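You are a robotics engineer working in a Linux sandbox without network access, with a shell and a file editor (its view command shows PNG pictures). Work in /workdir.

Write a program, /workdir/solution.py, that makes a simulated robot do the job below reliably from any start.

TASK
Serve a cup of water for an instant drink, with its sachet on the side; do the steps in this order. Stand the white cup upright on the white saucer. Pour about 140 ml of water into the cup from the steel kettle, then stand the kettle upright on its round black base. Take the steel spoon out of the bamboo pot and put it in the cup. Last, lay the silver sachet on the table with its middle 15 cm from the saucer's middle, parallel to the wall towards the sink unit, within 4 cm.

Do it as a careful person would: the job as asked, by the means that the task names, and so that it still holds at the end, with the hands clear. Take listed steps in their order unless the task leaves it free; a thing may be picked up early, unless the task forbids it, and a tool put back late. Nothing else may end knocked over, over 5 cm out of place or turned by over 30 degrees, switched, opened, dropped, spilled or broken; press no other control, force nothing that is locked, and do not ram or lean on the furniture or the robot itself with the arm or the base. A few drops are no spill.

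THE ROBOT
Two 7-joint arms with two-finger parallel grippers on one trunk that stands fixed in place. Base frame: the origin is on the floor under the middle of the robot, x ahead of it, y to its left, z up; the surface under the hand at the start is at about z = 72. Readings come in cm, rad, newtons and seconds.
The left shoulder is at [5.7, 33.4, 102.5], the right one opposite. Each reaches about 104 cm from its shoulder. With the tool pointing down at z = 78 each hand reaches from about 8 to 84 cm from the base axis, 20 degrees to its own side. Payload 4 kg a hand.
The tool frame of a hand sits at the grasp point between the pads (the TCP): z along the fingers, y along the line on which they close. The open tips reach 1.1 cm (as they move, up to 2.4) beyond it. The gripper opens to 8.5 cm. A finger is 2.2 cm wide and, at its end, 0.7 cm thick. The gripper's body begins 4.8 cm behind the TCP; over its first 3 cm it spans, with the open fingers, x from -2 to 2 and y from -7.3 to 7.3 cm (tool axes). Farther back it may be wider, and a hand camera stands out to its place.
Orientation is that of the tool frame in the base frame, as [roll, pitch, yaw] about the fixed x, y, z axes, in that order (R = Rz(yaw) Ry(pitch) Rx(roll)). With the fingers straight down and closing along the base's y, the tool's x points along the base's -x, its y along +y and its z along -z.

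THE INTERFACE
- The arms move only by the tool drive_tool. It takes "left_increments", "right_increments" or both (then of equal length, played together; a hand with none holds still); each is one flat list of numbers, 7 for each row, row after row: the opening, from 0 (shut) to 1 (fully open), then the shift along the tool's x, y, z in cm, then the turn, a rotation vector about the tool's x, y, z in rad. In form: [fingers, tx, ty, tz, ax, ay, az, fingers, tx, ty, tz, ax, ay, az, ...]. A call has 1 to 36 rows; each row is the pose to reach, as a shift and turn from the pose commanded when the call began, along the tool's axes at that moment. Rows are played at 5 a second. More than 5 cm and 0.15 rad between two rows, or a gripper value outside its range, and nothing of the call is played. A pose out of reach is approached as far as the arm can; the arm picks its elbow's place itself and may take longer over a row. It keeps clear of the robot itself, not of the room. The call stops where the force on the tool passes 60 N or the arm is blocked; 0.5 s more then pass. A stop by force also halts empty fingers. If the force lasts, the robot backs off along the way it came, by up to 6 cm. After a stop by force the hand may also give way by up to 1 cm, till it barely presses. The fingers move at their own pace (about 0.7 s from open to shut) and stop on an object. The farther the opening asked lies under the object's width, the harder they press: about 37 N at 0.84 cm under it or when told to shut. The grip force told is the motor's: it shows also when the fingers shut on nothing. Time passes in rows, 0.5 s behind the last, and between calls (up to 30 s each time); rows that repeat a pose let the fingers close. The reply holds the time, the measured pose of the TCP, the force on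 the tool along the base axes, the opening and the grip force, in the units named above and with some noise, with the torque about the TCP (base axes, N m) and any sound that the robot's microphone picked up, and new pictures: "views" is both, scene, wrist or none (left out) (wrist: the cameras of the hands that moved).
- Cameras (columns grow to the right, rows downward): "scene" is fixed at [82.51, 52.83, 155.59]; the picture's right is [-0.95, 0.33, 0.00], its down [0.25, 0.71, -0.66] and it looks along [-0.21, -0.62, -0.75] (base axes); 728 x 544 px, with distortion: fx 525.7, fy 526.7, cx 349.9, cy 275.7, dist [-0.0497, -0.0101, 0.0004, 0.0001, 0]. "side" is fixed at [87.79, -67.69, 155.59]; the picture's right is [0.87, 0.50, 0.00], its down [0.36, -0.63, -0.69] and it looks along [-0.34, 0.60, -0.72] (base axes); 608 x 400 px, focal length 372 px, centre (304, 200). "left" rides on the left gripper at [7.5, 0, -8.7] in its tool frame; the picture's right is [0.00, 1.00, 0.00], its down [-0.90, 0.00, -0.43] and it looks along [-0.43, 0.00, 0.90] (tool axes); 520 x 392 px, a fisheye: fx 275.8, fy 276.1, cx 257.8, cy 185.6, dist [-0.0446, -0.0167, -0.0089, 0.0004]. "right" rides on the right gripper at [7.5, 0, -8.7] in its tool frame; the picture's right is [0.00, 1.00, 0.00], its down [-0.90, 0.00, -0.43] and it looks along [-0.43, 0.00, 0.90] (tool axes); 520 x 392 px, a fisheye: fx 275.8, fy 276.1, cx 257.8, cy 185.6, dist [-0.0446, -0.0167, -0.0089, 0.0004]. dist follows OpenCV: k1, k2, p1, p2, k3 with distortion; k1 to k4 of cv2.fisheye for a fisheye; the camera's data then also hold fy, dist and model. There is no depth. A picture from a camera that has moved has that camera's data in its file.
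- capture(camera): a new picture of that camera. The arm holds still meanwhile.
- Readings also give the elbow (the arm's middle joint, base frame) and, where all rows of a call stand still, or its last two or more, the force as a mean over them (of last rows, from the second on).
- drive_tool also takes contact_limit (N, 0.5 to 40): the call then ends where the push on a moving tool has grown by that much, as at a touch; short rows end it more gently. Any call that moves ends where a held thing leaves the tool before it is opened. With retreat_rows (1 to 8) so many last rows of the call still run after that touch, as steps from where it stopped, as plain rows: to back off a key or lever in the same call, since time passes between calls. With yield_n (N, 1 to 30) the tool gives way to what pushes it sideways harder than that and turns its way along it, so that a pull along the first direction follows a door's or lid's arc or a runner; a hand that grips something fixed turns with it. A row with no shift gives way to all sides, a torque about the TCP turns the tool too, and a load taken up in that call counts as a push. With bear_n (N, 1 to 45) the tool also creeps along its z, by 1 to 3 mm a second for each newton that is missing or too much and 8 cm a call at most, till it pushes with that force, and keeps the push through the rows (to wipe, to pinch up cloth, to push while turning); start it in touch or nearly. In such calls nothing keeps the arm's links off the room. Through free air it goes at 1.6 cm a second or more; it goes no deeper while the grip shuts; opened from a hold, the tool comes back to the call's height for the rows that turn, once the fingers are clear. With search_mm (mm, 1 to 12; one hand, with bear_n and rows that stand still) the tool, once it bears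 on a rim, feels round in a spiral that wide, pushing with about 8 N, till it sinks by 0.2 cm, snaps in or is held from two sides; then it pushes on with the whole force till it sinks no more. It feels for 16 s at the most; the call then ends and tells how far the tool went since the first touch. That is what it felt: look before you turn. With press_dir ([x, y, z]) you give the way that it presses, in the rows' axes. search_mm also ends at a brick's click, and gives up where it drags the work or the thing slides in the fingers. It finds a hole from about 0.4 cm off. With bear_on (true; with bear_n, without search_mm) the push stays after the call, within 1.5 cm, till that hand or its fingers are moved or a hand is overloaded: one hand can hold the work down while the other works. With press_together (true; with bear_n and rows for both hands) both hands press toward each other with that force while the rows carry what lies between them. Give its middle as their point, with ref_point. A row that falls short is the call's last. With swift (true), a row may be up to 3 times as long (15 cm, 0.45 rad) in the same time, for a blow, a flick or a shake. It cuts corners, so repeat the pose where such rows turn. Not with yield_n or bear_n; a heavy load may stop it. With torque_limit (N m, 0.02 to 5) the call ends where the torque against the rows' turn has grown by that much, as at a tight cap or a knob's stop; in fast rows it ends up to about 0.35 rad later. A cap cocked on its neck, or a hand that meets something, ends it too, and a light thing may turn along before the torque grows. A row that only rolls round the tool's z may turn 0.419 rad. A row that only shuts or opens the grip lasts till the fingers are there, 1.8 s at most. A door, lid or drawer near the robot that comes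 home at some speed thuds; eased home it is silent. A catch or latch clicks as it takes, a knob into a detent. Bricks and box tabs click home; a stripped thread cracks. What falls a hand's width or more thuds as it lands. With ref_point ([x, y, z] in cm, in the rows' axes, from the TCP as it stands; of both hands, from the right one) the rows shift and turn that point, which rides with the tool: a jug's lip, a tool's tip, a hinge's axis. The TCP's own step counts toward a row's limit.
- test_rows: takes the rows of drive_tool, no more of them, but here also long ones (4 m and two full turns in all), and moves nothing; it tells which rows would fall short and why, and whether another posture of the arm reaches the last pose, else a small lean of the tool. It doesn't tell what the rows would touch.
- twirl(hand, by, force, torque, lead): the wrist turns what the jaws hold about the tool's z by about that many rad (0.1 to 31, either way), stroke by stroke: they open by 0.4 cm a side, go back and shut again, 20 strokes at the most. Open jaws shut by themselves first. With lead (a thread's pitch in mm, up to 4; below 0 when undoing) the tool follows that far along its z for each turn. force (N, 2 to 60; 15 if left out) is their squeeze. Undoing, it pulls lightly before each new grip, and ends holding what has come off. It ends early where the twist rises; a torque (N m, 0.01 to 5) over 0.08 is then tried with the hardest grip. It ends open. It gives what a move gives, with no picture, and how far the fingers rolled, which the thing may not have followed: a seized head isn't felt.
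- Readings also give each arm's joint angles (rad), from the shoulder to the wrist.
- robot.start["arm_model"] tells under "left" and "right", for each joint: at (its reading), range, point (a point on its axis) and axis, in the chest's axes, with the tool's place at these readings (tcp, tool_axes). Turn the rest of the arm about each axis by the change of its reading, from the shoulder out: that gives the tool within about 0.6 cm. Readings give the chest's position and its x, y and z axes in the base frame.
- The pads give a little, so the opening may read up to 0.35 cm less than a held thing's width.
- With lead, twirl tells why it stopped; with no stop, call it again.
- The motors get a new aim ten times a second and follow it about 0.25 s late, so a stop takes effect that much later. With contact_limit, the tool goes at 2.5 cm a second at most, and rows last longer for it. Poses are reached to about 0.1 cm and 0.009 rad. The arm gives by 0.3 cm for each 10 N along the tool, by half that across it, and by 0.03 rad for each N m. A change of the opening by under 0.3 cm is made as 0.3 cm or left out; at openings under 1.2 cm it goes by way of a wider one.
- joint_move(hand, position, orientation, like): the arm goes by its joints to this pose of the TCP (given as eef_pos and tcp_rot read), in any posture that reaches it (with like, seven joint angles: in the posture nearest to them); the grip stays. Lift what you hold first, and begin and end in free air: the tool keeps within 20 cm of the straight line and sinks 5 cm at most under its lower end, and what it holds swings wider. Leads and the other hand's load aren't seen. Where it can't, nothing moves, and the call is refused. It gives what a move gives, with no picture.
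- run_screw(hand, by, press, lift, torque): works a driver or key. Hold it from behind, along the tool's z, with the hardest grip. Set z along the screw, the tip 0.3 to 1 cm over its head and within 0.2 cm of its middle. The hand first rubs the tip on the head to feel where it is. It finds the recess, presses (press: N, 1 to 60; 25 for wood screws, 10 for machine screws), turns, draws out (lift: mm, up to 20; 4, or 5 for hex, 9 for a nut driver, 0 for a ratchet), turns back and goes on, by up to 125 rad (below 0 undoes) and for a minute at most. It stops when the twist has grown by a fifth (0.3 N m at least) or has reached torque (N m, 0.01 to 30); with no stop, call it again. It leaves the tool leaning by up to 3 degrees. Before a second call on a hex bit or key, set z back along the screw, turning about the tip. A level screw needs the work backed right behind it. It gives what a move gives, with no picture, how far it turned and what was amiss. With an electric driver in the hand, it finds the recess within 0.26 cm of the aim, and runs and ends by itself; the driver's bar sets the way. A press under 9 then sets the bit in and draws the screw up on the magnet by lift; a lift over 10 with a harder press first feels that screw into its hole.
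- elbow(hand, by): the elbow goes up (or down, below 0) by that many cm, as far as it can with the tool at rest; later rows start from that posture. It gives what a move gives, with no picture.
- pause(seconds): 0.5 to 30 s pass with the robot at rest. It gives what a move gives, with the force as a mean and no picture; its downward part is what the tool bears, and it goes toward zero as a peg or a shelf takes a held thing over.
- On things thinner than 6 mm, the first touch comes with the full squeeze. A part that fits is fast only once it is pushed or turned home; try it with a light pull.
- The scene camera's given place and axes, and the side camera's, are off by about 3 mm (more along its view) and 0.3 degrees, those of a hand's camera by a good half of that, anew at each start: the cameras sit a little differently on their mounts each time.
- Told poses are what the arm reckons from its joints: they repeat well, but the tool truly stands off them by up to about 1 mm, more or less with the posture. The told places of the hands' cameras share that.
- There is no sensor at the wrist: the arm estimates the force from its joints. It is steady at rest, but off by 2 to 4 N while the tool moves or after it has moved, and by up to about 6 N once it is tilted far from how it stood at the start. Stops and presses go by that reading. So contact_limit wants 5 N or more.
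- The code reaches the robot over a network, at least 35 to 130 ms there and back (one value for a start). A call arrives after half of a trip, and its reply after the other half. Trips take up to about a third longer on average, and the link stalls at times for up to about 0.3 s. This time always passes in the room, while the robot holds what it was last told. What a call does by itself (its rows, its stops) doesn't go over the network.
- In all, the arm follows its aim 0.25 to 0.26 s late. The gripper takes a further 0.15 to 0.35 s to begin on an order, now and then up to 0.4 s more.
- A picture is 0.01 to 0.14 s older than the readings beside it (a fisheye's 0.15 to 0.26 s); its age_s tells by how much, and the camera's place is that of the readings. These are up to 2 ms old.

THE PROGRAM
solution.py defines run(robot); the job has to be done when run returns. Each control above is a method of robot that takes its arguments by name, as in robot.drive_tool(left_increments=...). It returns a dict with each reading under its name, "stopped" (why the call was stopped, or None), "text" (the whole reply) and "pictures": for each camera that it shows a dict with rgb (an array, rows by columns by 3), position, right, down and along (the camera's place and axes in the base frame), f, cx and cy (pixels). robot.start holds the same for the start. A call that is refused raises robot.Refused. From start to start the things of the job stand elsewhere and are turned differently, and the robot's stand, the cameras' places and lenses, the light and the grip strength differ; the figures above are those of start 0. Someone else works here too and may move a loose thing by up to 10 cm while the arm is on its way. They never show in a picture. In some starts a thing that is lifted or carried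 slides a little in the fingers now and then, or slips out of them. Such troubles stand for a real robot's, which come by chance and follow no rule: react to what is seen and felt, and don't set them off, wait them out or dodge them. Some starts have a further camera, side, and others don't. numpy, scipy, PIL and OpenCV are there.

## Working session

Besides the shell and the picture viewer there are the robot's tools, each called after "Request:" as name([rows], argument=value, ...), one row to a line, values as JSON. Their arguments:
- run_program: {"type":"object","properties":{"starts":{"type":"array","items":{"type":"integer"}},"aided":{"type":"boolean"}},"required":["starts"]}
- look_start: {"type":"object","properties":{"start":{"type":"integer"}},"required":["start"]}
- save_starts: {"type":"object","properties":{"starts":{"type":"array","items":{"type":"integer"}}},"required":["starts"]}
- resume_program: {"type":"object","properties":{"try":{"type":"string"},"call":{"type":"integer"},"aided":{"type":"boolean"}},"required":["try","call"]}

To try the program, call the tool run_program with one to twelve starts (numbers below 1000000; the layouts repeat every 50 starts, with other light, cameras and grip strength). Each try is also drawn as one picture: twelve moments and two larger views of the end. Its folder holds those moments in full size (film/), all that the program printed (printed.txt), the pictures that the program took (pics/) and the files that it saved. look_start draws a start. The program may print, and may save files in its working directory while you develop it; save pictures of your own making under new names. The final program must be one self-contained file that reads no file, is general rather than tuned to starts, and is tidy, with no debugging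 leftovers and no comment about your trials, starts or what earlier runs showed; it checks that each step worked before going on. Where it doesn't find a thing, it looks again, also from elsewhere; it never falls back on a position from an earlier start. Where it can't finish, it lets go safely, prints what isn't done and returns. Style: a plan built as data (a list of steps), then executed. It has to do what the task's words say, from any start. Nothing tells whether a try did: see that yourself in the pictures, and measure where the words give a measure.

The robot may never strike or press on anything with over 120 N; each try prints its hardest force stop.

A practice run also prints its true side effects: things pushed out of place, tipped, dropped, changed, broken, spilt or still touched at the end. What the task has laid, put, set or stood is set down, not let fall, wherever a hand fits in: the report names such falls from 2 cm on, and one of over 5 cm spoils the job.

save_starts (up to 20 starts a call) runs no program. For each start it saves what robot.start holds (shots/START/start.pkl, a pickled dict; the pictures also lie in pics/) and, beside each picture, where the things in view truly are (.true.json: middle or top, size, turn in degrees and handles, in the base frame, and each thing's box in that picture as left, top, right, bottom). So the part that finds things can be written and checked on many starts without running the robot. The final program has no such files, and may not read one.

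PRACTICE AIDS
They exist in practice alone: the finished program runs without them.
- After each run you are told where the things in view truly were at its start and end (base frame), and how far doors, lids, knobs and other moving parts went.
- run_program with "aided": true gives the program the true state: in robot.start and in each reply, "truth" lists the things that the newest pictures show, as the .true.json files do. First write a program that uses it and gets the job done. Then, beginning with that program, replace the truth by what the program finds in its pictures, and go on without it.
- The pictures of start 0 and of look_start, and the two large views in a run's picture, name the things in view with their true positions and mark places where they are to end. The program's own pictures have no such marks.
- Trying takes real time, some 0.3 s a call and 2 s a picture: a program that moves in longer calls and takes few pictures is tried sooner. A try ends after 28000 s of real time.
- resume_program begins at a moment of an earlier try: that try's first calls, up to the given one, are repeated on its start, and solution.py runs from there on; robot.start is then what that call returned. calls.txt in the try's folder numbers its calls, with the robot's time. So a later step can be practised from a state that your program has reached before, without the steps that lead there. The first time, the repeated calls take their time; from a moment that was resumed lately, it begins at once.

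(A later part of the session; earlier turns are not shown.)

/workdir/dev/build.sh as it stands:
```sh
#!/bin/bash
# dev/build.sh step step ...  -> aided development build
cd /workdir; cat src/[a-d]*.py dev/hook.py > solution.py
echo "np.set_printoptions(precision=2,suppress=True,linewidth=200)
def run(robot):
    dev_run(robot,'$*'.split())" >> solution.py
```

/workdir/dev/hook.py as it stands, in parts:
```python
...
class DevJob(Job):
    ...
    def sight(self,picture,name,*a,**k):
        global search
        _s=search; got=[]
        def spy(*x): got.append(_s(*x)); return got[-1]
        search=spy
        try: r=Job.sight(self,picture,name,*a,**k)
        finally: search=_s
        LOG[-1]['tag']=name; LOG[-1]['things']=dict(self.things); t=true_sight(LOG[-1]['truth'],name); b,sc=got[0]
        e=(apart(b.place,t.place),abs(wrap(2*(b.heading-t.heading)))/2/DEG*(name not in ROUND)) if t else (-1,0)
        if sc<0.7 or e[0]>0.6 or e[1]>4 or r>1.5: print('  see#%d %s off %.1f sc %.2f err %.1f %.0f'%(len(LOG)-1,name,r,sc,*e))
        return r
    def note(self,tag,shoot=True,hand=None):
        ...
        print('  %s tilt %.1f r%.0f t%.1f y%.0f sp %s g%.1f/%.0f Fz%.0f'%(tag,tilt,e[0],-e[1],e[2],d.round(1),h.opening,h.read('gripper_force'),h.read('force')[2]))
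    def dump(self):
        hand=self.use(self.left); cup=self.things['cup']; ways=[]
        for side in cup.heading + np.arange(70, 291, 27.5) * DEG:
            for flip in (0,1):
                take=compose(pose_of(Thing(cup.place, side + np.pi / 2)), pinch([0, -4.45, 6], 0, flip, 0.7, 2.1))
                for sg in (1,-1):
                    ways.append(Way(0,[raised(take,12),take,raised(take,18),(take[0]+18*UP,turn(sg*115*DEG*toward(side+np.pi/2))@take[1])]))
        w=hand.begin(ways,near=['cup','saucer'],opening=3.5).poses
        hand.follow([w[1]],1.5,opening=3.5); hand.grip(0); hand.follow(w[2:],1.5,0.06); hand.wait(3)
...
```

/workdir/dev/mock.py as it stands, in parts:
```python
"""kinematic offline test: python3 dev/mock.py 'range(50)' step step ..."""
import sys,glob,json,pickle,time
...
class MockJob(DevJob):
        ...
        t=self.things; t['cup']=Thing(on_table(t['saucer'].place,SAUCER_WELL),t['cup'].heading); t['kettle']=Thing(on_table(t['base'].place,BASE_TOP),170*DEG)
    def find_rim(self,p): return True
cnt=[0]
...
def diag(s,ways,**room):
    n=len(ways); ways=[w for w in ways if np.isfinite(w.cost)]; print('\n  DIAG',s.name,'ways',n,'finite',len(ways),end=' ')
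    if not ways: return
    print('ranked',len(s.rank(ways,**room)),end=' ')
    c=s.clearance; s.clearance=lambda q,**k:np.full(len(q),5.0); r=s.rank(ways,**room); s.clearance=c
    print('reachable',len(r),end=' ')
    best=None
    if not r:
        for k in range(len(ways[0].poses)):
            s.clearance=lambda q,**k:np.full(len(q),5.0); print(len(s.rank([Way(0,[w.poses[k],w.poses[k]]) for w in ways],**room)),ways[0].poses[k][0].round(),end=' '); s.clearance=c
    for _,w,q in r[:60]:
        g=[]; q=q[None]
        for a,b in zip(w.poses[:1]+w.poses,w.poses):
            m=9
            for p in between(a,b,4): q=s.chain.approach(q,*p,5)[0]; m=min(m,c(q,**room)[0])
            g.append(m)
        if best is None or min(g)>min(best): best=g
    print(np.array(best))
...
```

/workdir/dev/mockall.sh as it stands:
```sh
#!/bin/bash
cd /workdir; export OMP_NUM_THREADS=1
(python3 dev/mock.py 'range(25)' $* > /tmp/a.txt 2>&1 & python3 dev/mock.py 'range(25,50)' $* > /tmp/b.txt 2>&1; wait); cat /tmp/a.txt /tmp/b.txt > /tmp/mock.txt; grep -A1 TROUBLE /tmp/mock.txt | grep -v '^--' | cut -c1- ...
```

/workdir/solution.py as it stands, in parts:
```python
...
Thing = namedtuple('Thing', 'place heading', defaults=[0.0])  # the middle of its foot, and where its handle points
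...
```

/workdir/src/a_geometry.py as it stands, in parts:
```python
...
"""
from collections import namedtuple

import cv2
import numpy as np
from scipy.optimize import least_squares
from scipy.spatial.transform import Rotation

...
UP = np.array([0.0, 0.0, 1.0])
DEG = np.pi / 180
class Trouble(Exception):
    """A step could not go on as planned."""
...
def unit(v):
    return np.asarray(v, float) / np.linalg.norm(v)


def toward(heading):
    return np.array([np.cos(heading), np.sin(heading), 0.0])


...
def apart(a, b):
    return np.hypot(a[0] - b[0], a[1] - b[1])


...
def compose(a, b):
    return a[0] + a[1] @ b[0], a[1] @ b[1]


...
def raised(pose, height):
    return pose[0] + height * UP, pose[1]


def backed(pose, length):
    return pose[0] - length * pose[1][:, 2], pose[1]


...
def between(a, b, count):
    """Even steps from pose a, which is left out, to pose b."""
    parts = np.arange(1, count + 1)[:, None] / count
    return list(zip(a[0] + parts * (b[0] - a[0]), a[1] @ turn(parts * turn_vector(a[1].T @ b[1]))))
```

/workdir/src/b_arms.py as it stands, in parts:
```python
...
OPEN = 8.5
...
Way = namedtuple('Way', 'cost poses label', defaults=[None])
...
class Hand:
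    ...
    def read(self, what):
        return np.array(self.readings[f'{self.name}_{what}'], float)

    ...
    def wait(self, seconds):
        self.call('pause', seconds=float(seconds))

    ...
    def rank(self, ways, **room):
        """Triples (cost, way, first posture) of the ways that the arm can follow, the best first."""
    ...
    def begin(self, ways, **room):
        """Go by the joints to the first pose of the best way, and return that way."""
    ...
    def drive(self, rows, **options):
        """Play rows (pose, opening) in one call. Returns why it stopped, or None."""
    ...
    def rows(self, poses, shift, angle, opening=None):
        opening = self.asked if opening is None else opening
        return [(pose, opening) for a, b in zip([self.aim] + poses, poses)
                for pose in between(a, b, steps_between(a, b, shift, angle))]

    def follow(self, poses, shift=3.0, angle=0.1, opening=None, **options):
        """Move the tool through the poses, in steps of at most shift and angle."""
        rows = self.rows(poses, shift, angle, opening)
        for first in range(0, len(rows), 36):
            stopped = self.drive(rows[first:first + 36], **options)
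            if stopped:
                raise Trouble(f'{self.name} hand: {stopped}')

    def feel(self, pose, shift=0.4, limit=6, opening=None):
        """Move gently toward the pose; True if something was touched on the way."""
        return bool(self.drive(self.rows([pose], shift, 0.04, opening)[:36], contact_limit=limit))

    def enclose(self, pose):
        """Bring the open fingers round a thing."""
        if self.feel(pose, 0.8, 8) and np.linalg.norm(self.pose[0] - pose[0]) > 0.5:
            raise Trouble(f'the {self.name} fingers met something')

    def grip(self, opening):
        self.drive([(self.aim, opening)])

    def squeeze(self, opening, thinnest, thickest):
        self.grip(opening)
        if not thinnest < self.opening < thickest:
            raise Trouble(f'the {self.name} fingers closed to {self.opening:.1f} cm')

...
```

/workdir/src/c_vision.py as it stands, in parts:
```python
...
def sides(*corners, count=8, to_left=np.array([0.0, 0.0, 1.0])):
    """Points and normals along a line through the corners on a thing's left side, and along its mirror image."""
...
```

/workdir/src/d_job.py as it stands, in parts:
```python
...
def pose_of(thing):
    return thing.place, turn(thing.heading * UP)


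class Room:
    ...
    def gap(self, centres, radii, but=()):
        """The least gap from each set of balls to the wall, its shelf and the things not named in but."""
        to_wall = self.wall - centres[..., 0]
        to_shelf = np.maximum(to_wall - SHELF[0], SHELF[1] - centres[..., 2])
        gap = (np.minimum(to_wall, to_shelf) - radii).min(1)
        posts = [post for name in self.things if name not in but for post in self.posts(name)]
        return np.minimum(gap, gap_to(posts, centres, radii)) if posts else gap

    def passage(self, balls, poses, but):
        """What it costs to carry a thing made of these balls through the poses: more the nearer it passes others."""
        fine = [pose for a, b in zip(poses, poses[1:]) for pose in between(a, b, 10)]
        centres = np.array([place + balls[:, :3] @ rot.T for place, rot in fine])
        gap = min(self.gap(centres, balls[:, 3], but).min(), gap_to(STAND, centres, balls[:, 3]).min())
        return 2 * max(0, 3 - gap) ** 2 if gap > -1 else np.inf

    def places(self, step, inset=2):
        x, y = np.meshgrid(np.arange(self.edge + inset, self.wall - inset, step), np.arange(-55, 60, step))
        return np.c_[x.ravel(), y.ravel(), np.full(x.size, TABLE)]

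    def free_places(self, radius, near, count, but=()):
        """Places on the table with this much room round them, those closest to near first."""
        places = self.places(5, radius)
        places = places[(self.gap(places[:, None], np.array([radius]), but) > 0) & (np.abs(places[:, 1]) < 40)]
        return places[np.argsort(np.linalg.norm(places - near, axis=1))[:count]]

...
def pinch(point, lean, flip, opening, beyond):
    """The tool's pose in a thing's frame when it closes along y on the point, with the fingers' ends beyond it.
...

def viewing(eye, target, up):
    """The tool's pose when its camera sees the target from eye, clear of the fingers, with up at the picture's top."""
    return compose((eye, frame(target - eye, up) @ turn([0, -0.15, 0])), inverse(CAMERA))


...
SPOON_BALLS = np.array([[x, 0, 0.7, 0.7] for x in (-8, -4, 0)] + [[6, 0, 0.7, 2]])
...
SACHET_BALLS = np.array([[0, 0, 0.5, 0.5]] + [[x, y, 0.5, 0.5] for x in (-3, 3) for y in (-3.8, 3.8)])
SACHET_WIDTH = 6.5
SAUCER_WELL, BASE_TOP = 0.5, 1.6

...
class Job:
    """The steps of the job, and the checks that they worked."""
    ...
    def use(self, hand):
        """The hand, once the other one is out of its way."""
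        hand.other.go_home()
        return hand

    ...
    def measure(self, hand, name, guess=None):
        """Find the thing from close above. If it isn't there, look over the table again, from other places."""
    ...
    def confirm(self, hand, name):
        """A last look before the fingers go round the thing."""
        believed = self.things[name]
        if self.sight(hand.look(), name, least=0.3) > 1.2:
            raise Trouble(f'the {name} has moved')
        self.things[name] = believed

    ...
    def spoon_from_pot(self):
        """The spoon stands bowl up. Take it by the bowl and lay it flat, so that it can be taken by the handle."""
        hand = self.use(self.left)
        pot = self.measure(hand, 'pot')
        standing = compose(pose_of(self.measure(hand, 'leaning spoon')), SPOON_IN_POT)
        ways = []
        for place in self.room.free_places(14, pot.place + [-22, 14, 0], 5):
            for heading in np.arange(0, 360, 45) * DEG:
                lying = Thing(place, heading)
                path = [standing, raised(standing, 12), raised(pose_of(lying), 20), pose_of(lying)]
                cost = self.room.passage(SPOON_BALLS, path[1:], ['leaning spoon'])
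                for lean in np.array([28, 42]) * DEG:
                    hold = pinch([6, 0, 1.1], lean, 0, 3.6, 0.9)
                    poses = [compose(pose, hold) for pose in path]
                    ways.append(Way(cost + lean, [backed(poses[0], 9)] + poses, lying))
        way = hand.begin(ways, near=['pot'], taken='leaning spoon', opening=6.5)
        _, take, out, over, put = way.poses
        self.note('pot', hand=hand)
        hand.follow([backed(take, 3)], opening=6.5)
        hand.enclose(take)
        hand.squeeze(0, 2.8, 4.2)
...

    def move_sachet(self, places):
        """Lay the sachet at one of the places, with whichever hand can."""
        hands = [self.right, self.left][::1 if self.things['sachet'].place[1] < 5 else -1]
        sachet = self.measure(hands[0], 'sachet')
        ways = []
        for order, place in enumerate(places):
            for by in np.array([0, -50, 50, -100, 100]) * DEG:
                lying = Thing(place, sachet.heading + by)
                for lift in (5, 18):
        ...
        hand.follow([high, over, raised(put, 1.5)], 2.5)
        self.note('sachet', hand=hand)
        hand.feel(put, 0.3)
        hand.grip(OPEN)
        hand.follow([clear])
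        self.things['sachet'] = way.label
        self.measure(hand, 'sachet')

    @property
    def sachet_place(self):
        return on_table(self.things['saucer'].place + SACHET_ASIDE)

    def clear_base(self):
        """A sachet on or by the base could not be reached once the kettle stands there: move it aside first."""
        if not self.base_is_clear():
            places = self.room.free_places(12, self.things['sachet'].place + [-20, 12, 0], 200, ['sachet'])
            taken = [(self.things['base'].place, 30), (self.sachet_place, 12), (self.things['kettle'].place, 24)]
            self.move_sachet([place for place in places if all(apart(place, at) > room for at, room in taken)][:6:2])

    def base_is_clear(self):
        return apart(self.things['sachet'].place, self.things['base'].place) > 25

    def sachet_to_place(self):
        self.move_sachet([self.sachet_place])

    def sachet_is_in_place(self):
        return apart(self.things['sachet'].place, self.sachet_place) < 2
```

```bash
cd /workdir && python3 - <<'E'
s=open('src/d_job.py').read()
old=s[s.index("    def move_sachet(self, places):"):s.index("    @property\n    def sachet_place")]
new='''    def ways_to_lay(self, sachet, places):
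        """Ways to take the sachet by its long sides and lay it at one of the places."""
        ways = []
        for order, place in enumerate(places):
            for by in np.array([0, -45, 45, -90, 90]) * DEG:
                lying = Thing(place, sachet.heading + by)
                for lift in (5, 18):
                    path = [pose_of(sachet), raised(pose_of(sachet), lift), raised(pose_of(lying), lift), pose_of(lying)]
                    cost = 0.3 * order + 0.1 * lift + self.room.passage(SACHET_BALLS, path[1:], ['sachet', 'base', 'saucer'])
                    if cost < 3:
                        break
                for lean in np.array([0, -15, 15, -30, 30, -45, 45]) * DEG:
                    for flip in (0, 1):
                        hold = pinch([0, 0, 0.2 + 1.1 * abs(np.sin(lean))], lean, flip, SACHET_WIDTH, 0)
                        poses = [compose(pose, compose(pose_of(Thing(np.zeros(3), np.pi / 2)), hold)) for pose in path]
                        ways.append(Way(cost + 2 * abs(lean), [raised(poses[0], 10)] + poses + [raised(poses[-1], 10)], lying))
        return ways

    def ways_to_rake(self, sachet, goal):
        """Ways to draw the sachet toward the goal, with the fingertips behind one of its sides."""
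        ways = []
        for quarter, half in enumerate((3.25, 4.1, 3.25, 4.1)):
            facing = sachet.heading + quarter * np.pi / 2
            for aside, length in product(np.array([-22, 0, 22]) * DEG, (8, 14) if np.cos(facing) < 0.2 else ()):
                shift = length * toward(facing + aside)
                drawn = Thing(sachet.place + shift, sachet.heading)
                cost = 0.4 * apart(drawn.place, goal) + abs(aside) + 0.3 * self.room.passage(
                    SACHET_BALLS, [pose_of(Thing(sachet.place + shift / 2, sachet.heading)), pose_of(drawn)], ['sachet', 'base'])
                for lean, flip in product(np.array([15, 30, 45]) * DEG, (0, 1)):
                    tips = [-half - 1.9 - 0.8 * np.tan(lean), 0, 0.3 + 1.1 * np.sin(lean)]
                    behind = compose(pose_of(Thing(sachet.place, facing)), pinch(tips, lean, flip, RAKE_OPENING, 0))
                    before = behind[0] + shift + toward(facing), behind[1]
                    ways.append(Way(cost + lean, [raised(behind, 10), behind, before, raised(before, 10)], drawn))
        return ways

    def move_sachet(self, places):
        """Lay the sachet at one of the places. If neither hand can take it where it lies, rake it nearer instead."""
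        hands = [self.right, self.left][::1 if self.things['sachet'].place[1] < 5 else -1]
        sachet = self.measure(hands[0], 'sachet')
        for ways, room, move in (
                (self.ways_to_lay(sachet, places), dict(taken='sachet'), self.lay_sachet),
                (self.ways_to_rake(sachet, places[0]), dict(taken='sachet', opening=RAKE_OPENING), self.rake_sachet)):
            for hand in hands:
                if hand.rank(ways, **room):
                    way = self.use(hand).begin(ways, **room)
                    hand.follow([raised(way.poses[1], 6)], opening=OPEN)
                    self.confirm(hand, 'sachet')
                    move(hand, way.poses)
                    self.things['sachet'] = way.label
                    return self.measure(hand, 'sachet')
        raise Trouble('the sachet is out of reach')

    def lay_sachet(self, hand, poses):
        _, take, high, over, put, clear = poses
        hand.follow([raised(take, 2)])
        hand.enclose(take)
        hand.squeeze(SACHET_WIDTH - 0.3, 0, 9)
        self.note('sachet', hand=hand)
        hand.follow([high, over, raised(put, 1.5)], 2.5)
        self.note('sachet', hand=hand)
        hand.feel(put, 0.3)
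        hand.grip(OPEN)
        hand.follow([clear])

    def rake_sachet(self, hand, poses):
        _, behind, before, clear = poses
        hand.follow([raised(behind, 2.5)], 1, opening=RAKE_OPENING)
        hand.enclose(behind)
        hand.feel(before, 0.5, 10)
        self.note('sachet', hand=hand)
        hand.follow([compose(hand.aim, (behind[1].T @ unit(behind[0] - before[0]), np.eye(3))), clear])

'''
s=s.replace(old,new)
s=s.replace("SACHET_WIDTH = 6.5\n","SACHET_WIDTH, RAKE_OPENING = 6.5, 2.5\n")
s=s.replace("""        for place in self.room.free_places(14, pot.place + [-22, 14, 0], 5):""","""        for order, place in enumerate(self.room.free_places(13, pot.place + [-18, 16, 0], 5)):""")
s=s.replace("""                cost = self.room.passage(SPOON_BALLS, path[1:], ['leaning spoon'])
                for lean in np.array([28, 42]) * DEG:
                    hold = pinch([6, 0, 1.1], lean, 0, 3.6, 0.9)""","""                cost = 0.2 * order + self.room.passage(SPOON_BALLS, path[1:], ['leaning spoon'])
                for lean, flip in ((30 * DEG, 0), (42 * DEG, 0), (45 * DEG, 1), (60 * DEG, 1)):
                    hold = pinch([6, 0, 1.1], lean, flip, 3.6, 0.9)""")
s=s.replace("""        places = places[(self.gap(places[:, None], np.array([radius]), but) > 0) & (np.abs(places[:, 1]) < 40)]
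""","""        places = places[(self.gap(places[:, None], np.array([radius]), but) > 0) & (np.abs(places[:, 1]) < 48)
                        & (places[:, 0] < 73)]
""").replace('"""Places on the table with this much room round them','"""Places in easy reach with this much room round them')
s=s.replace("""    def clear_base(self):
        \"\"\"A sachet on or by the base could not be reached once the kettle stands there: move it aside first.\"\"\"
        if not self.base_is_clear():
""","""    def clear_base(self):
        \"\"\"A sachet on or by the base could not be reached once the kettle stands there: move it aside first.\"\"\"
        for _ in range(4):
          if not self.base_is_clear():
""")
s=s.replace("""    def sachet_to_place(self):
        self.move_sachet([self.sachet_place])""","""    def sachet_to_place(self):
        for _ in range(4):
          if not self.sachet_is_in_place():
            self.move_sachet([self.sachet_place])""")
open('src/d_job.py','w').write(s)
s=open('src/a_geometry.py').read()
s=s.replace("from collections import namedtuple\n","from collections import namedtuple\nfrom itertools import product\n").replace("from scipy.optimize import least_squares\n","")
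open('src/a_geometry.py','w').write(s)
s=open('dev/mock.py').read()
s=s.replace("    def find_rim(self,p)","""    def rake_sachet(self,h,p): print('rake'+h.name[0],end=' '); Job.rake_sachet(self,h,p)
    def lay_sachet(self,h,p): print('lay'+h.name[0]+'%.0f'%(np.arccos(-p[1][1][2,2])/DEG),end=' '); Job.lay_sachet(self,h,p)
    def find_rim(self,p)""")
open('dev/mock.py','w').write(s)
E
grep -n least_squares src/*; N=40 dev/mockall.sh survey clear_base skip spoon_from_pot spoon_to_cup spoon_is_in_cup sachet_to_place sachet_is_in_place; cut -c1-100 /tmp/mock.txt | sed 's/sim.*//' | tr '\n' ';'
```

```text
3: raker -68 TROUBLE in sachet_to_place the sachet is out of reach
sim 138 (jm 36) cpu 7 kettle 170
4: 227 TROUBLE in sachet_to_place the sachet is out of reach
sim 114 (jm 39) cpu 4 kettle 170
7: TROUBLE in clear_base the sachet is out of reach
sim 49 (jm 22) cpu 3 kettle 44
8: 81 TROUBLE in sachet_to_place the sachet is out of reach
sim 112 (jm 35) cpu 4 kettle 170
11: 307 TROUBLE in sachet_to_place the sachet is out of reach
sim 106 (jm 32) cpu 3 kettle 170
14: 255 TROUBLE in sachet_to_place the sachet is out of reach
sim 109 (jm 42) cpu 4 kettle 170
TROUBLE in spoon_to_cup the left arm finds no clear way
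sim 117 (jm 35) cpu 6 kettle 170
19: TROUBLE in clear_base the sachet is out of reach
sim 53 (jm 28) cpu 3 kettle -169
20: 202 TROUBLE in sachet_to_place the sachet is out of reach
sim 126 (jm 55) cpu 4 kettle 170
21: TROUBLE in clear_base the sachet is out of reach
sim 42 (jm 27) cpu 3 kettle 132
TROUBLE in spoon_from_pot the left arm finds no clear way
sim 112 (jm 48) cpu 9 kettle 170
25: -120 TROUBLE in sachet_to_place the sachet is out of reach
sim 105 (jm 38) cpu 4 kettle 170
26: TROUBLE in clear_base the sachet is out of reach
sim 49 (jm 24) cpu 4 kettle -106
28: 242 TROUBLE in sachet_to_place the sachet is out of reach
sim 105 (jm 38) cpu 4 kettle 170
31: 243 TROUBLE in sachet_to_place the sachet is out of reach
sim 100 (jm 29) cpu 4 kettle 170
32: 274 TROUBLE in sachet_to_place the sachet is out of reach
sim 103 (jm 36) cpu 4 kettle 170
TROUBLE in spoon_from_pot the left arm finds no clear way
sim 44 (jm 22) cpu 4 kettle 170
44: 260 TROUBLE in sachet_to_place the sachet is out of reach
sim 116 (jm 43) cpu 4 kettle 170
47: 33 TROUBLE in sachet_to_place the sachet is out of reach
sim 113 (jm 37) cpu 4 kettle 170
TROUBLE in spoon_to_cup the left arm finds no clear way
sim 116 (jm 39) cpu 6 kettle 170
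bad [3, 4, 7, 8, 11, 14, 17, 19, 20, 21, 22]
bad [25, 26, 28, 31, 32, 39, 44, 47, 48]
mean sim 132.84 max 252
0: 159 layr30 ;1: 51 layr0 ;2: layr0 204 layr0 ;3: raker -68 TROUBLE in sachet_to_place the sachet is out of reach;;4: 227 TROUBLE in sachet_to_place the sachet is out of reach;;5: 97 layl45 ;6: layr0 -90 layr30 ;7: TROUBLE in clear_base the sachet is out of reach;;8: 81 TROUBLE in sachet_to_place the sachet is out of reach;;9: 68 layl15 ;10: 236 layr45 ;11: 307 TROUBLE in sachet_to_place the sachet is out of reach;;12: raker 0 layr0 ;13: 260 raker raker raker raker sachet_is_in_place False;;14: 255 TROUBLE in sachet_to_place the sachet is out of reach;;15: -83 rakel raker layr45 ;16: layr30 247 rakel rakel rakel layr30 ;17: layr45 ;  DIAG left ways 40 finite 40 ranked 0 reachable 0 0 [ 54. -24.  87.] 0 [ 54. -24.  75.] 0 [ 54. -24;TROUBLE in spoon_to_cup the left arm finds no clear way;;18: 253 layr45 ;19: TROUBLE in clear_base the sachet is out of reach;;20: 202 TROUBLE in sachet_to_place the sachet is out of reach;;21: TROUBLE in clear_base the sachet is out of reach;;22: raker layr0 ;  DIAG left ways 160 finite 160 ranked 0 reachable 0 30 [48. 25. 84.] 606 [55. 19. 85.] 807 [55. 19.;TROUBLE in spoon_from_pot the left arm finds no clear way;;23: 293 layl45 ;24: 173 raker layr30 ;bad [3, 4, 7, 8, 11, 14, 17, 19, 20, 21, 22];25: -120 TROUBLE in sachet_to_place the sachet is out of reach;;26: TROUBLE in clear_base the sachet is out of reach;;27: 213 rakel layr15 ;28: 242 TROUBLE in sachet_to_place the sachet is out of reach;;29: 302 layl15 ;30: raker raker layr15 75 layl0 ;31: 243 TROUBLE in sachet_to_place the sachet is out of reach;;32: 274 TROUBLE in sachet_to_place the sachet is out of reach;;33: 252 layr45 ;34: layr15 230 layr0 ;35: 282 layr30 ;36: 338 layl30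 ;37: 82 layr0 ;38: 68 layr30 ;39: ;  DIAG left ways 160 finite 160 ranked 0 reachable 0 38 [48. 25. 84.] 617 [55. 19. 85.] 788 [55. 19.;TROUBLE in spoon_from_pot the left arm finds no clear way;;/workdir/dev/mock.py:47: RuntimeWarning: invalid value encountered in arccos;  def lay_sachet(self,h,p): print('lay'+h.name[0]+'%.0f'%(np.arccos(-p[1][1][2,2])/DEG),end=' '); Jo;40: raker raker layr15 211 layrnan ;41: raker layr45 274 rakel rakel rakel rakel sachet_is_in_place False;;42: layl30 307 layl15 ;43: layr0 252 layr30 ;44: 260 TROUBLE in sachet_to_place the sachet is out of reach;;45: 163 layr30 ;46: 133 layr0 ;47: 33 TROUBLE in sachet_to_place the sachet is out of reach;;48: layr45 ;  DIAG left ways 40 finite 40 ranked 0 reachable 0 0 [ 49. -29.  87.] 0 [ 49. -29.  75.] 0 [ 49. -29;TROUBLE in spoon_to_cup the left arm finds no clear way;;49: 233 rakel layl15 ;bad [25, 26, 28, 31, 32, 39, 44, 47, 48];
```

```bash
cd /workdir && python3 - <<'E'
s=open('src/d_job.py').read()
s=s.replace("if hand.rank(ways, **room):\n                    way = self.use(hand).begin(ways, **room)","if self.use(hand).rank(ways, **room):\n                    way = hand.begin(ways, **room)")
open('src/d_job.py','w').write(s)
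s=open('dev/mock.py').read()
s=s.replace("    def find_rim(self,p)","""    def move_sachet(self,places):
        try: Job.move_sachet(self,places)
        except Trouble:
            t=self.things['sachet']; print(t.place.round(),round(t.heading/DEG),np.round(places[0]))
            for w,r in ((self.ways_to_lay(t,places),dict(taken='sachet')),(self.ways_to_rake(t,places[0]),dict(taken='sachet',opening=2.5))):
                for h in (self.right,self.left): diag(self.use(h),w,**r)
            raise
    def find_rim(self,p)""").replace("    if not r:\n","    if 0:\n").replace("print('\\n  DIAG'","print('  DIAG'").replace("np.arccos(-p[1][1][2,2])","np.arccos(min(1,-p[1][1][2,2]))")
open('dev/mock.py','w').write(s)
E
export OMP_NUM_THREADS=1; timeout 500 python3 dev/mock.py '[3,4,7,8,11,14,19,20,21,25,26,28,31,32,44,47]' survey clear_base skip sachet_to_place 2>&1 | cut -c1-150
```

```text
3: raker layr0 sim 91 (jm 23) cpu 5 kettle 170
4: [94. -0. 72.] 166 [ 52. -12.  72.]
  DIAG right ways 70 finite 70 ranked 0 reachable 0 None
  DIAG left ways 70 finite 70 ranked 0 reachable 0 None
  DIAG right ways 72 finite 72 ranked 0 reachable 0 None
  DIAG left ways 72 finite 72 ranked 0 reachable 0 None
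TROUBLE in sachet_to_place the sachet is out of reach
sim 58 (jm 28) cpu 4 kettle 170
7: layl45 layr0 sim 117 (jm 34) cpu 6 kettle 170
8: layl45 sim 69 (jm 30) cpu 2 kettle 170
11: raker layr0 sim 86 (jm 21) cpu 3 kettle 170
14: layl45 sim 66 (jm 37) cpu 1 kettle 170
19: [ 97. -11.  72.] -142 [73. -5. 72.]
  DIAG right ways 210 finite 210 ranked 0 reachable 0 None
  DIAG left ways 210 finite 210 ranked 0 reachable 0 None
  DIAG right ways 72 finite 72 ranked 0 reachable 0 None
  DIAG left ways 72 finite 72 ranked 0 reachable 0 None
TROUBLE in clear_base the sachet is out of reach
sim 60 (jm 30) cpu 7 kettle -169
20: [99. -1. 72.] -130 [47. -1. 72.]
  DIAG right ways 70 finite 70 ranked 0 reachable 0 None
  DIAG left ways 70 finite 70 ranked 0 reachable 0 None
  DIAG right ways 72 finite 72 ranked 0 reachable 0 None
  DIAG left ways 72 finite 72 ranked 0 reachable 0 None
TROUBLE in sachet_to_place the sachet is out of reach
sim 69 (jm 39) cpu 3 kettle 170
21: [93.  6. 72.] 176 [73.  5. 72.]
  DIAG right ways 210 finite 210 ranked 0 reachable 0 None
  DIAG left ways 210 finite 210 ranked 0 reachable 0 None
  DIAG right ways 108 finite 108 ranked 0 reachable 0 None
  DIAG left ways 108 finite 108 ranked 0 reachable 0 None
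TROUBLE in clear_base the sachet is out of reach
sim 47 (jm 27) cpu 7 kettle 132
25: [84. 28. 72.] 18 [45. -6. 72.]
  DIAG right ways 70 finite 70 ranked 0 reachable 0 None
  DIAG left ways 70 finite 70 ranked 0 reachable 0 None
  DIAG right ways 72 finite 36 ranked 0 reachable 0 None
  DIAG left ways 72 finite 36 ranked 0 reachable 0 None
TROUBLE in sachet_to_place the sachet is out of reach
sim 48 (jm 26) cpu 3 kettle 170
26: [93. -9. 72.] 155 [53. 20. 72.]
  DIAG right ways 210 finite 210 ranked 0 reachable 0 None
  DIAG left ways 210 finite 210 ranked 0 reachable 0 None
  DIAG right ways 72 finite 72 ranked 0 reachable 0 None
  DIAG left ways 72 finite 72 ranked 0 reachable 0 None
TROUBLE in clear_base the sachet is out of reach
sim 54 (jm 24) cpu 8 kettle -106
28: raker raker layr0 sim 120 (jm 31) cpu 4 kettle 170
31: layl45 sim 56 (jm 23) cpu 1 kettle 170
32: [89. 23. 72.] -98 [ 62. -10.  72.]
  DIAG right ways 70 finite 70 ranked 0 reachable 0 None
  DIAG left ways 70 finite 70 ranked 0 reachable 79 [ 3.93 -0.67  1.5   9.    2.    3.25]
  DIAG right ways 108 finite 84 ranked 0 reachable 0 None
  DIAG left ways 108 finite 84 ranked 0 reachable 14 [ 5.9   1.13 -1.14  0.11]
TROUBLE in sachet_to_place the sachet is out of reach
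sim 49 (jm 29) cpu 6 kettle 170
44: layl45 sim 77 (jm 34) cpu 2 kettle 170
47: [96.  4. 72.] -139 [ 44. -12.  72.]
  DIAG right ways 70 finite 70 ranked 0 reachable 0 None
  DIAG left ways 70 finite 70 ranked 0 reachable 0 None
  DIAG right ways 72 finite 72 ranked 0 reachable 0 None
  DIAG left ways 72 finite 72 ranked 0 reachable 0 None
TROUBLE in sachet_to_place the sachet is out of reach
sim 58 (jm 24) cpu 4 kettle 170
bad [4, 19, 20, 21, 25, 26, 32, 47]
```

```bash
cd /workdir && python3 - <<'E'
s=open('src/d_job.py').read()
old=s[s.index("    def ways_to_lay("):s.index("    @property\n    def sachet_place")]
new='''    def ways_to_lay(self, sachet, places):
        """Ways to take the sachet by its long sides and lay it at one of the places."""
        ways = []
        for (order, place), by in product(enumerate(places), np.array([0, -45, 45, -90, 90]) * DEG):
            lying = Thing(place, sachet.heading + by)
            paths = [[pose_of(sachet), raised(pose_of(sachet), lift), raised(pose_of(lying), lift), pose_of(lying)]
                     for lift in (5, 18)]
            costs = [self.room.passage(SACHET_BALLS, path[1:], ['sachet', 'base', 'saucer']) for path in paths]
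            cost, path = (costs[0], paths[0]) if costs[0] < costs[1] + 1 else (costs[1] + 1, paths[1])
            for side, (lean, flip) in product((-np.pi / 2, np.pi / 2), LEANS):
                hold = pinch([0, 0, 0.2 + 1.1 * np.sin(lean)], lean, flip, SACHET_WIDTH, 0)
                poses = [compose(pose, compose(pose_of(Thing(np.zeros(3), side)), hold)) for pose in path]
                ways.append(Way(cost + 0.3 * order + 2 * lean,
                                [above(poses[0])] + poses + [above(poses[-1])], lying))
        return ways

    def ways_to_drag(self, sachet, goal):
        """Ways to draw the sachet toward the goal, with the fingertips on top of it."""
        ways = []
        for heading, length in product(np.arange(90, 271, 20) * DEG, (10, 20)):
            drawn = Thing(sachet.place + length * toward(heading), sachet.heading)
            path = between(pose_of(sachet), pose_of(drawn), 3)
            cost = 0.4 * apart(drawn.place, goal) + 0.3 * self.room.passage(SACHET_BALLS, path, ['sachet', 'base'])
            for side, (lean, flip) in product(np.arange(140, 221, 20) * DEG, LEANS[-4:]):
                touch = pinch([0.8 - 1.1 * np.cos(lean), 0, 1 + 1.1 * np.sin(lean)], lean, flip, DRAG_OPENING, 0)
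                first, last = (compose(pose_of(Thing(thing.place, side)), touch) for thing in (sachet, drawn))
                ways.append(Way(cost + lean, [above(first), first, last, above(last)], drawn))
        return ways

    def move_sachet(self, places):
        """Lay the sachet at one of the places. If neither hand can take it where it lies, drag it nearer instead."""
        hands = [self.right, self.left][::1 if self.things['sachet'].place[1] < 5 else -1]
        sachet = self.measure(hands[0], 'sachet')
        for ways, opening, move in ((self.ways_to_lay(sachet, places), OPEN, self.lay_sachet),
                                    (self.ways_to_drag(sachet, places[0]), DRAG_OPENING, self.drag_sachet)):
            for hand in hands:
                if self.use(hand).rank(ways, taken='sachet', opening=opening):
                    way = hand.begin(ways, taken='sachet', opening=opening)
                    hand.follow([above(way.poses[1], 6)], opening=OPEN)
                    self.confirm(hand, 'sachet')
                    move(hand, way.poses)
                    self.things['sachet'] = way.label
                    return self.measure(hand, 'sachet')
        raise Trouble('the sachet is out of reach')

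    def lay_sachet(self, hand, poses):
        _, take, high, over, put, clear = poses
        hand.follow([raised(take, 2)])
        hand.enclose(take)
        hand.squeeze(SACHET_WIDTH - 0.3, 0, 9)
        self.note('sachet', hand=hand)
        hand.follow([high, over, raised(put, 1.5)], 2.5)
        self.note('sachet', hand=hand)
        hand.feel(put, 0.3)
        hand.grip(OPEN)
        hand.follow([clear])

    def drag_sachet(self, hand, poses):
        _, first, last, clear = poses
        hand.follow([raised(first, 1.6)], 1, opening=DRAG_OPENING)
        hand.feel(raised(first, -0.3), 0.15, 5)
        self.note('sachet', hand=hand)
        hand.drive(hand.rows([(hand.aim[0] + last[0] - first[0], last[1])], 0.6, 0.1)[:36],
                   bear_n=6, press_dir=(-UP @ last[1]).tolist())
        self.note('sachet', hand=hand)
        hand.aim = hand.pose
        hand.follow([raised(hand.aim, 3), clear])

'''
s=s.replace(old,new)
s=s.replace("SACHET_WIDTH, RAKE_OPENING = 6.5, 2.5\n","""SACHET_WIDTH, DRAG_OPENING = 6.5, 1.8
LEANS = [(lean * DEG, flip) for lean, flip in ((0, 0), (11, 0), (22, 0), (33, 0), (0, 1), (11, 1), (22, 1), (36, 1), (50, 1), (62, 1))]
""")
s=s.replace('''def viewing(eye''','''def above(pose, height=10.0):
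    """A pose over this one and a little back along the fingers, so that an outstretched arm can reach it too."""
    return backed(raised(pose, 0.7 * height), 0.3 * height)


def viewing(eye''')
open('src/d_job.py','w').write(s)
s=open('dev/mock.py').read()
s=s.replace("rake_sachet","drag_sachet").replace("'rake'","'drag'").replace("ways_to_rake","ways_to_drag")
open('dev/mock.py','w').write(s)
E
export OMP_NUM_THREADS=1; (python3 dev/mock.py '[4,19,20,21,25,26]' survey clear_base skip sachet_to_place 2>&1 > /tmp/a.txt &  python3 dev/mock.py '[32,47,40,13,41,16]' survey clear_base skip sachet_to_place > /tmp/b.txt 2>&1; wait); cat /tmp/a.txt /tmp/b.txt | cut -c1-150
```

```text
4: dragr layr11 sim 103 (jm 32) cpu 6 kettle 170
19: dragr layr36 sim 106 (jm 35) cpu 8 kettle 170
20: dragr layl22 sim 127 (jm 59) cpu 7 kettle 170
21: dragl layr22 sim 100 (jm 42) cpu 8 kettle 170
25: [84. 28. 72.] 18 [45. -6. 72.]
  DIAG right ways 100 finite 100 ranked 0 reachable 0 None
  DIAG left ways 100 finite 100 ranked 0 reachable 0 None
  DIAG right ways 400 finite 160 ranked 0 reachable 32 [-0.01 -5.62 -1.94  3.01]
  DIAG left ways 400 finite 160 ranked 0 reachable 834 [ 3.18 -1.31 -0.87  8.33]
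TROUBLE in sachet_to_place the sachet is out of reach
sim 47 (jm 26) cpu 9 kettle 170
26: dragr layr22 sim 96 (jm 27) cpu 9 kettle 170
bad [25]
32: dragl layl22 sim 86 (jm 29) cpu 6 kettle 170
47: dragr layl11 sim 111 (jm 44) cpu 7 kettle 170
40: [ 92. -15.  72.] 173 [ 63. -45.  72.]
  DIAG right ways 300 finite 300 ranked 0 reachable 0 None
  DIAG left ways 300 finite 300 ranked 0 reachable 0 None
  DIAG right ways 400 finite 400 ranked 0 reachable 1151 [ 9.   -0.15 -0.16  2.53]
  DIAG left ways 400 finite 400 ranked 0 reachable 140 [ 8.3  -0.04 -0.37  2.83]
TROUBLE in clear_base the sachet is out of reach
sim 65 (jm 31) cpu 19 kettle -59
13: layr22 sim 67 (jm 25) cpu 2 kettle 170
41: layl62 layl11 sim 99 (jm 29) cpu 9 kettle 170
16: layr33 layl22 sim 107 (jm 22) cpu 7 kettle 170
bad [40]
```

```bash
cd /workdir && python3 - <<'E'
s=open('src/d_job.py').read()
s=s.replace("if self.use(hand).rank(ways, taken='sachet', opening=opening):\n                    way = hand.begin(ways, taken='sachet', opening=opening)","room = dict(near=['base'], taken='sachet', opening=opening)\n                if self.use(hand).rank(ways, **room):\n                    way = hand.begin(ways, **room)")
s=s.replace("np.arange(140, 221, 20) * DEG, LEANS[-4:]","np.arange(120, 241, 20) * DEG, LEANS[-4:]")
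open('src/d_job.py','w').write(s)
E
export OMP_NUM_THREADS=1; python3 dev/mock.py '[25,40]' survey clear_base skip sachet_to_place 2>&1 | cut -c1-150; dev/build.sh survey sachet_to_place sachet_is_in_place
```

```text
25: dragl dragl layl0 sim 109 (jm 27) cpu 9 kettle 170
40: dragr layr11 layr0 sim 125 (jm 33) cpu 11 kettle 170
bad []
```

Request:
run_program(starts=[4,41], aided=true)

```text
start 4: the program crashed; ended at 150 s after 95 calls; force stops 0; side effects: none; picture: runs/023_start4/film.png
truly, at the start (base frame, cm): cup middle [46.8, 34.2, 75.0], turned 92.0 degrees; saucer middle [52.5, 3.0, 72.9], turned -90.0 degrees; electric kettle middle [55.2, -33.5, 82.9], turned 53.0 degrees; kettle base top [93.8, -36.9, 73.6], turned -9.0 degrees; spoon middle [73.7, 16.1, 79.9], turned 142.0 degrees; drink sachet middle [94.5, 0.2, 72.5], turned 166.0 degrees; pale worktable top top [72.7, -14.0, 72.0], turned -90.0 degrees; kettle switch middle [59.5, -27.8, 93.7], turned to 0.0 degrees (shut 0.0, open 14.0); kettle lid middle [53.0, -36.3, 92.6], turned to -0.0 degrees (shut 0.0, open 78.0); bamboo pot middle [75.0, 15.0, 77.0], turned -90.0 degrees
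truly, at the end (base frame, cm): cup middle [46.8, 34.2, 75.0], turned 92.0 degrees; saucer middle [52.5, 3.0, 72.9], turned -90.0 degrees; electric kettle middle [55.2, -33.5, 82.9], turned 53.0 degrees; kettle base top [93.8, -36.9, 73.6], turned -9.0 degrees; spoon middle [73.7, 16.1, 79.9], turned 142.0 degrees; drink sachet middle [52.4, -11.4, 72.5], turned 167.0 degrees; pale worktable top top [72.7, -14.0, 72.0], turned -90.0 degrees; tear strip middle [51.5, -15.4, 72.5], turned 167.0 degrees; kettle switch middle [59.5, -27.8, 93.7], turned to 0.0 degrees (shut 0.0, open 14.0); kettle lid middle [53.0, -36.3, 92.6], turned to -0.0 degrees (shut 0.0, open 78.0); bamboo pot middle [75.0, 15.0, 77.0], turned -90.0 degrees
truly, parts that move: kettle switch turns from 0 (shut) to 14 (open) degrees: 0 at the start, 0 to 0 on the way, 0 at the end; kettle lid turns from 0 (shut) to 78 (open) degrees: -0 at the start, -0 to -0 on the way, -0 at the end; kitchen scale tare button slides from 0 (shut) to 2 (open) mm: -0 at the start, -0 to -0 on the way, -0 at the end
  see#4 kettle off inf sc 0.46 err 31.9 2
  see#5 kettle off inf sc 0.46 err 31.9 2
  see#10 kettle off 0.4 sc 0.67 err 0.3 0
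  sachet in tool [-0.9 -0.4  3.4] tilt 90 z [72.0, 72.9] g1.80/0
  sachet in tool [-1.  -0.4  3.3] tilt 90 z [72.0, 72.9] g1.80/0
  sachet in tool [0.7 0.  2. ] tilt 90 z [72.0, 73.0] g6.28/3
  sachet in tool [ 0.6 -0.   2. ] tilt 90 z [73.3, 74.3] g6.25/2
Traceback (most recent call last):
  File "solution.py", line 1237, in run
    dev_run(robot,'survey sachet_to_place sachet_is_in_place'.split())
    ~~~~~~~^^^^^^^^^^^^^^^^^^^^^^^^^^^^^^^^^^^^^^^^^^^^^^^^^^^^^^^^^^^
  File "solution.py", line 1233, in dev_run
    if LOG: pickle.dump(LOG,open('log.pkl','wb'))
            ~~~~~~~~~~~^^^^^^^^^^^^^^^^^^^^^^^^^^
_pickle.PicklingError: Can't pickle <class '<run_path>.Thing'>: import of module '<run_path>' failed

start 41: the program crashed; ended at 146 s after 91 calls; force stops 0; side effects: none; picture: runs/023_start41/film.png
truly, at the start (base frame, cm): cup middle [51.7, 24.3, 75.0], turned 109.0 degrees; saucer middle [58.3, -4.4, 72.9], turned -90.0 degrees; electric kettle middle [47.5, -29.6, 82.9], turned -40.0 degrees; kettle base top [93.8, -36.9, 73.6], turned -18.0 degrees; spoon middle [73.7, 16.1, 79.9], turned 142.0 degrees; drink sachet middle [86.7, -20.5, 72.5], turned 32.0 degrees; pale worktable top top [72.7, -14.0, 72.0], turned -90.0 degrees; kettle lid middle [44.8, -27.3, 92.6], turned to -0.0 degrees (shut 0.0, open 78.0); kettle switch middle [53.0, -34.2, 93.7], turned to 0.0 degrees (shut 0.0, open 14.0)
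truly, at the end (base frame, cm): cup middle [51.7, 24.3, 75.0], turned 109.0 degrees; saucer middle [58.3, -4.4, 72.9], turned -90.0 degrees; electric kettle middle [47.5, -29.6, 82.9], turned -40.0 degrees; kettle base top [93.8, -36.9, 73.6], turned -18.0 degrees; spoon middle [73.7, 16.1, 79.9], turned 142.0 degrees; drink sachet middle [58.7, -19.0, 72.5], turned 120.0 degrees; pale worktable top top [72.7, -14.0, 72.0], turned -90.0 degrees; tear strip middle [55.2, -21.1, 72.5], turned 120.0 degrees; kettle lid middle [44.8, -27.3, 92.6], turned to -0.0 degrees (shut 0.0, open 78.0); kettle switch middle [53.0, -34.2, 93.7], turned to 0.0 degrees (shut 0.0, open 14.0); bamboo pot middle [75.0, 15.0, 77.0], turned -90.0 degrees
truly, parts that move: kettle lid turns from 0 (shut) to 78 (open) degrees: -0 at the start, -0 to -0 on the way, -0 at the end; kettle switch turns from 0 (shut) to 14 (open) degrees: 0 at the start, 0 to 0 on the way, 0 at the end
  see#4 kettle off inf sc 0.43 err 41.3 36
  see#5 kettle off inf sc 0.44 err 41.1 33
  sachet in tool [-0.4  0.5  3.2] tilt 90 z [72.0, 72.9] g1.80/0
  sachet in tool [-0.4  0.6  3.2] tilt 90 z [72.0, 72.9] g1.80/0
  see#19 sachet off 0.4 sc 0.66 err 0.3 0
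  sachet in tool [0.8 0.1 1.4] tilt 90 z [72.0, 73.0] g6.31/3
  sachet in tool [ 0.9 -0.   1.4] tilt 89 z [73.2, 74.2] g6.27/1
Traceback (most recent call last):
  File "solution.py", line 1237, in run
    dev_run(robot,'survey sachet_to_place sachet_is_in_place'.split())
    ~~~~~~~^^^^^^^^^^^^^^^^^^^^^^^^^^^^^^^^^^^^^^^^^^^^^^^^^^^^^^^^^^^
  File "solution.py", line 1233, in dev_run
    if LOG: pickle.dump(LOG,open('log.pkl','wb'))
            ~~~~~~~~~~~^^^^^^^^^^^^^^^^^^^^^^^^^^
_pickle.PicklingError: Can't pickle <class '<run_path>.Thing'>: import of module '<run_path>' failed
```

```bash
cd /workdir && python3 - <<'E'
s=open('dev/hook.py').read()
s=s.replace("LOG[-1]['things']=dict(self.things)","LOG[-1]['things']={k:tuple(v) for k,v in self.things.items()}")
s=s.replace("    def dump(self):","""    def crush(self):
        def lay(hand,poses):
            hand.follow([raised(poses[1],2)]); hand.enclose(poses[1])
            for o in (6.4,6.3,6.2,6.1,6.0,5.9,5.7,5.4,5.0,4.0,0):
                hand.grip(7); hand.grip(o); hand.wait(0.5); print('%.1f:%.2f/%.1f'%(o,hand.opening,hand.read('gripper_force')),end=' ')
            hand.grip(OPEN); hand.follow([poses[0]]); raise Trouble('done')
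        self.lay_sachet=lay; self.move_sachet([self.things['sachet'].place])
    def dump(self):""")
open('dev/hook.py','w').write(s)
E
dev/build.sh survey cup_to_saucer cup_is_on_saucer spoon_from_pot spoon_to_cup spoon_is_in_cup crush
```

```text
(no output)
```

Request:
run_program(starts=[4,1], aided=true)

```text
start 4: the program ran to its end; ended at 171 s after 116 calls; force stops 0; side effects: none; picture: runs/024_start4/film.png
truly, at the start (base frame, cm): cup middle [46.8, 34.2, 75.0], turned 92.0 degrees; saucer middle [52.5, 3.0, 72.9], turned -90.0 degrees; electric kettle middle [55.2, -33.5, 82.9], turned 53.0 degrees; kettle base top [93.8, -36.9, 73.6], turned -9.0 degrees; spoon middle [73.7, 16.1, 79.9], turned 142.0 degrees; drink sachet middle [94.5, 0.2, 72.5], turned 166.0 degrees; pale worktable top top [72.7, -14.0, 72.0], turned -90.0 degrees; kettle switch middle [59.5, -27.8, 93.7], turned to 0.0 degrees (shut 0.0, open 14.0); kettle lid middle [53.0, -36.3, 92.6], turned to -0.0 degrees (shut 0.0, open 78.0); bamboo pot middle [75.0, 15.0, 77.0], turned -90.0 degrees
truly, at the end (base frame, cm): cup middle [52.5, 3.8, 75.5], turned 96.0 degrees; saucer middle [52.5, 3.0, 72.9], turned -90.0 degrees; electric kettle middle [55.2, -33.5, 82.9], turned 53.0 degrees; kettle base top [93.8, -36.9, 73.6], turned -9.0 degrees; spoon middle [58.8, 19.5, 72.8], turned 88.0 degrees; drink sachet middle [94.5, 0.2, 72.5], turned 166.0 degrees; pale worktable top top [72.7, -14.0, 72.0], turned -90.0 degrees; kettle lid middle [53.0, -36.3, 92.6], turned to -0.0 degrees (shut 0.0, open 78.0); bamboo pot middle [75.0, 15.0, 77.0], turned -90.0 degrees; kettle switch middle [59.5, -27.8, 93.7], turned to 0.0 degrees (shut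 0.0, open 14.0)
truly, parts that move: kettle switch turns from 0 (shut) to 14 (open) degrees: 0 at the start, 0 to 0 on the way, 0 at the end; kettle lid turns from 0 (shut) to 78 (open) degrees: -0 at the start, -0 to -0 on the way, -0 at the end
  see#4 kettle off inf sc 0.42 err 32.1 15
  see#5 kettle off inf sc 0.42 err 32.1 15
  see#10 kettle off 0.3 sc 0.66 err 0.3 0
  see#15 cup off 0.2 sc 0.78 err 0.3 83
  cup in tool [0.1 4.  3.7] tilt 5 z [81.3, 88.7] g0.68/26
  see#17 saucer off 0.3 sc 0.47 err 0.4 0
cup_is_on_saucer False
  pot in tool [-4.2 -0.  14.6] tilt 122 z [72.1, 87.8] g8.51/0
  out in tool [-4.3  0.   5.6] tilt 122 z [84.0, 99.7] g3.83/27
  flat in tool [-4.3 -0.1  5.6] tilt 1 z [74.5, 76.0] g3.83/27
TROUBLE in spoon_to_cup left hand: stopped in row 13 (left hand): the held thing left the tool; the commanded pose is now the measured one

start 1: the program ran to its end; ended at 179 s after 115 calls; force stops 0; side effects: none; picture: runs/024_start1/film.png
truly, at the start (base frame, cm): cup middle [54.5, 38.1, 75.0], turned 6.0 degrees; saucer middle [42.6, -7.7, 72.9], turned -90.0 degrees; electric kettle middle [47.4, -40.3, 82.9], turned -30.0 degrees; kettle base top [90.6, -21.6, 73.6], turned -114.0 degrees; spoon middle [73.7, 16.1, 79.9], turned 142.0 degrees; drink sachet middle [63.4, 0.7, 72.5], turned -41.0 degrees; pale worktable top top [72.7, -14.0, 72.0], turned -90.0 degrees; kettle lid middle [44.4, -38.6, 92.6], turned to -0.0 degrees (shut 0.0, open 78.0); kettle switch middle [53.6, -43.8, 93.7], turned to 0.0 degrees (shut 0.0, open 14.0)
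truly, at the end (base frame, cm): cup middle [43.2, -7.4, 75.5], turned 11.0 degrees; saucer middle [42.6, -7.7, 72.9], turned -90.0 degrees; electric kettle middle [47.4, -40.3, 82.9], turned -30.0 degrees; kettle base top [90.6, -21.6, 73.6], turned -114.0 degrees; spoon middle [59.0, 39.3, 72.7], turned 89.0 degrees; drink sachet middle [63.4, 0.7, 72.5], turned -41.0 degrees; pale worktable top top [72.7, -14.0, 72.0], turned -90.0 degrees; kettle lid middle [44.4, -38.6, 92.6], turned to -0.0 degrees (shut 0.0, open 78.0); kettle switch middle [53.6, -43.8, 93.7], turned to 0.0 degrees (shut 0.0, open 14.0); bamboo pot middle [75.0, 15.0, 77.0], turned -90.0 degrees; tear strip middle [66.1, 3.8, 72.5], turned -41.0 degrees
truly, parts that move: kettle lid turns from 0 (shut) to 78 (open) degrees: -0 at the start, -0 to -0 on the way, -0 at the end; kettle switch turns from 0 (shut) to 14 (open) degrees: 0 at the start, 0 to 0 on the way, 0 at the end
  cup in tool [-0. -4.  4.] tilt 5 z [81.1, 88.6] g0.65/26
  see#11 saucer off 0.2 sc 0.40 err 0.3 0
  see#12 saucer off 0.2 sc 0.65 err 0.1 0
cup_is_on_saucer False
  pot in tool [-4.3  0.  14.6] tilt 122 z [72.1, 87.8] g8.51/0
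  out in tool [-4.2 -0.1  5.6] tilt 122 z [84.0, 99.7] g3.80/26
  flat in tool [-4.3 -0.   5.6] tilt 2 z [74.6, 76.1] g3.80/25
  see#19 saucer off inf sc 0.53 err 0.2 0
  see#20 saucer off inf sc 0.53 err 0.2 0
  see#25 saucer off 0.4 sc 0.55 err 0.1 0
TROUBLE in spoon_to_cup the left fingers closed to 0.0 cm
```

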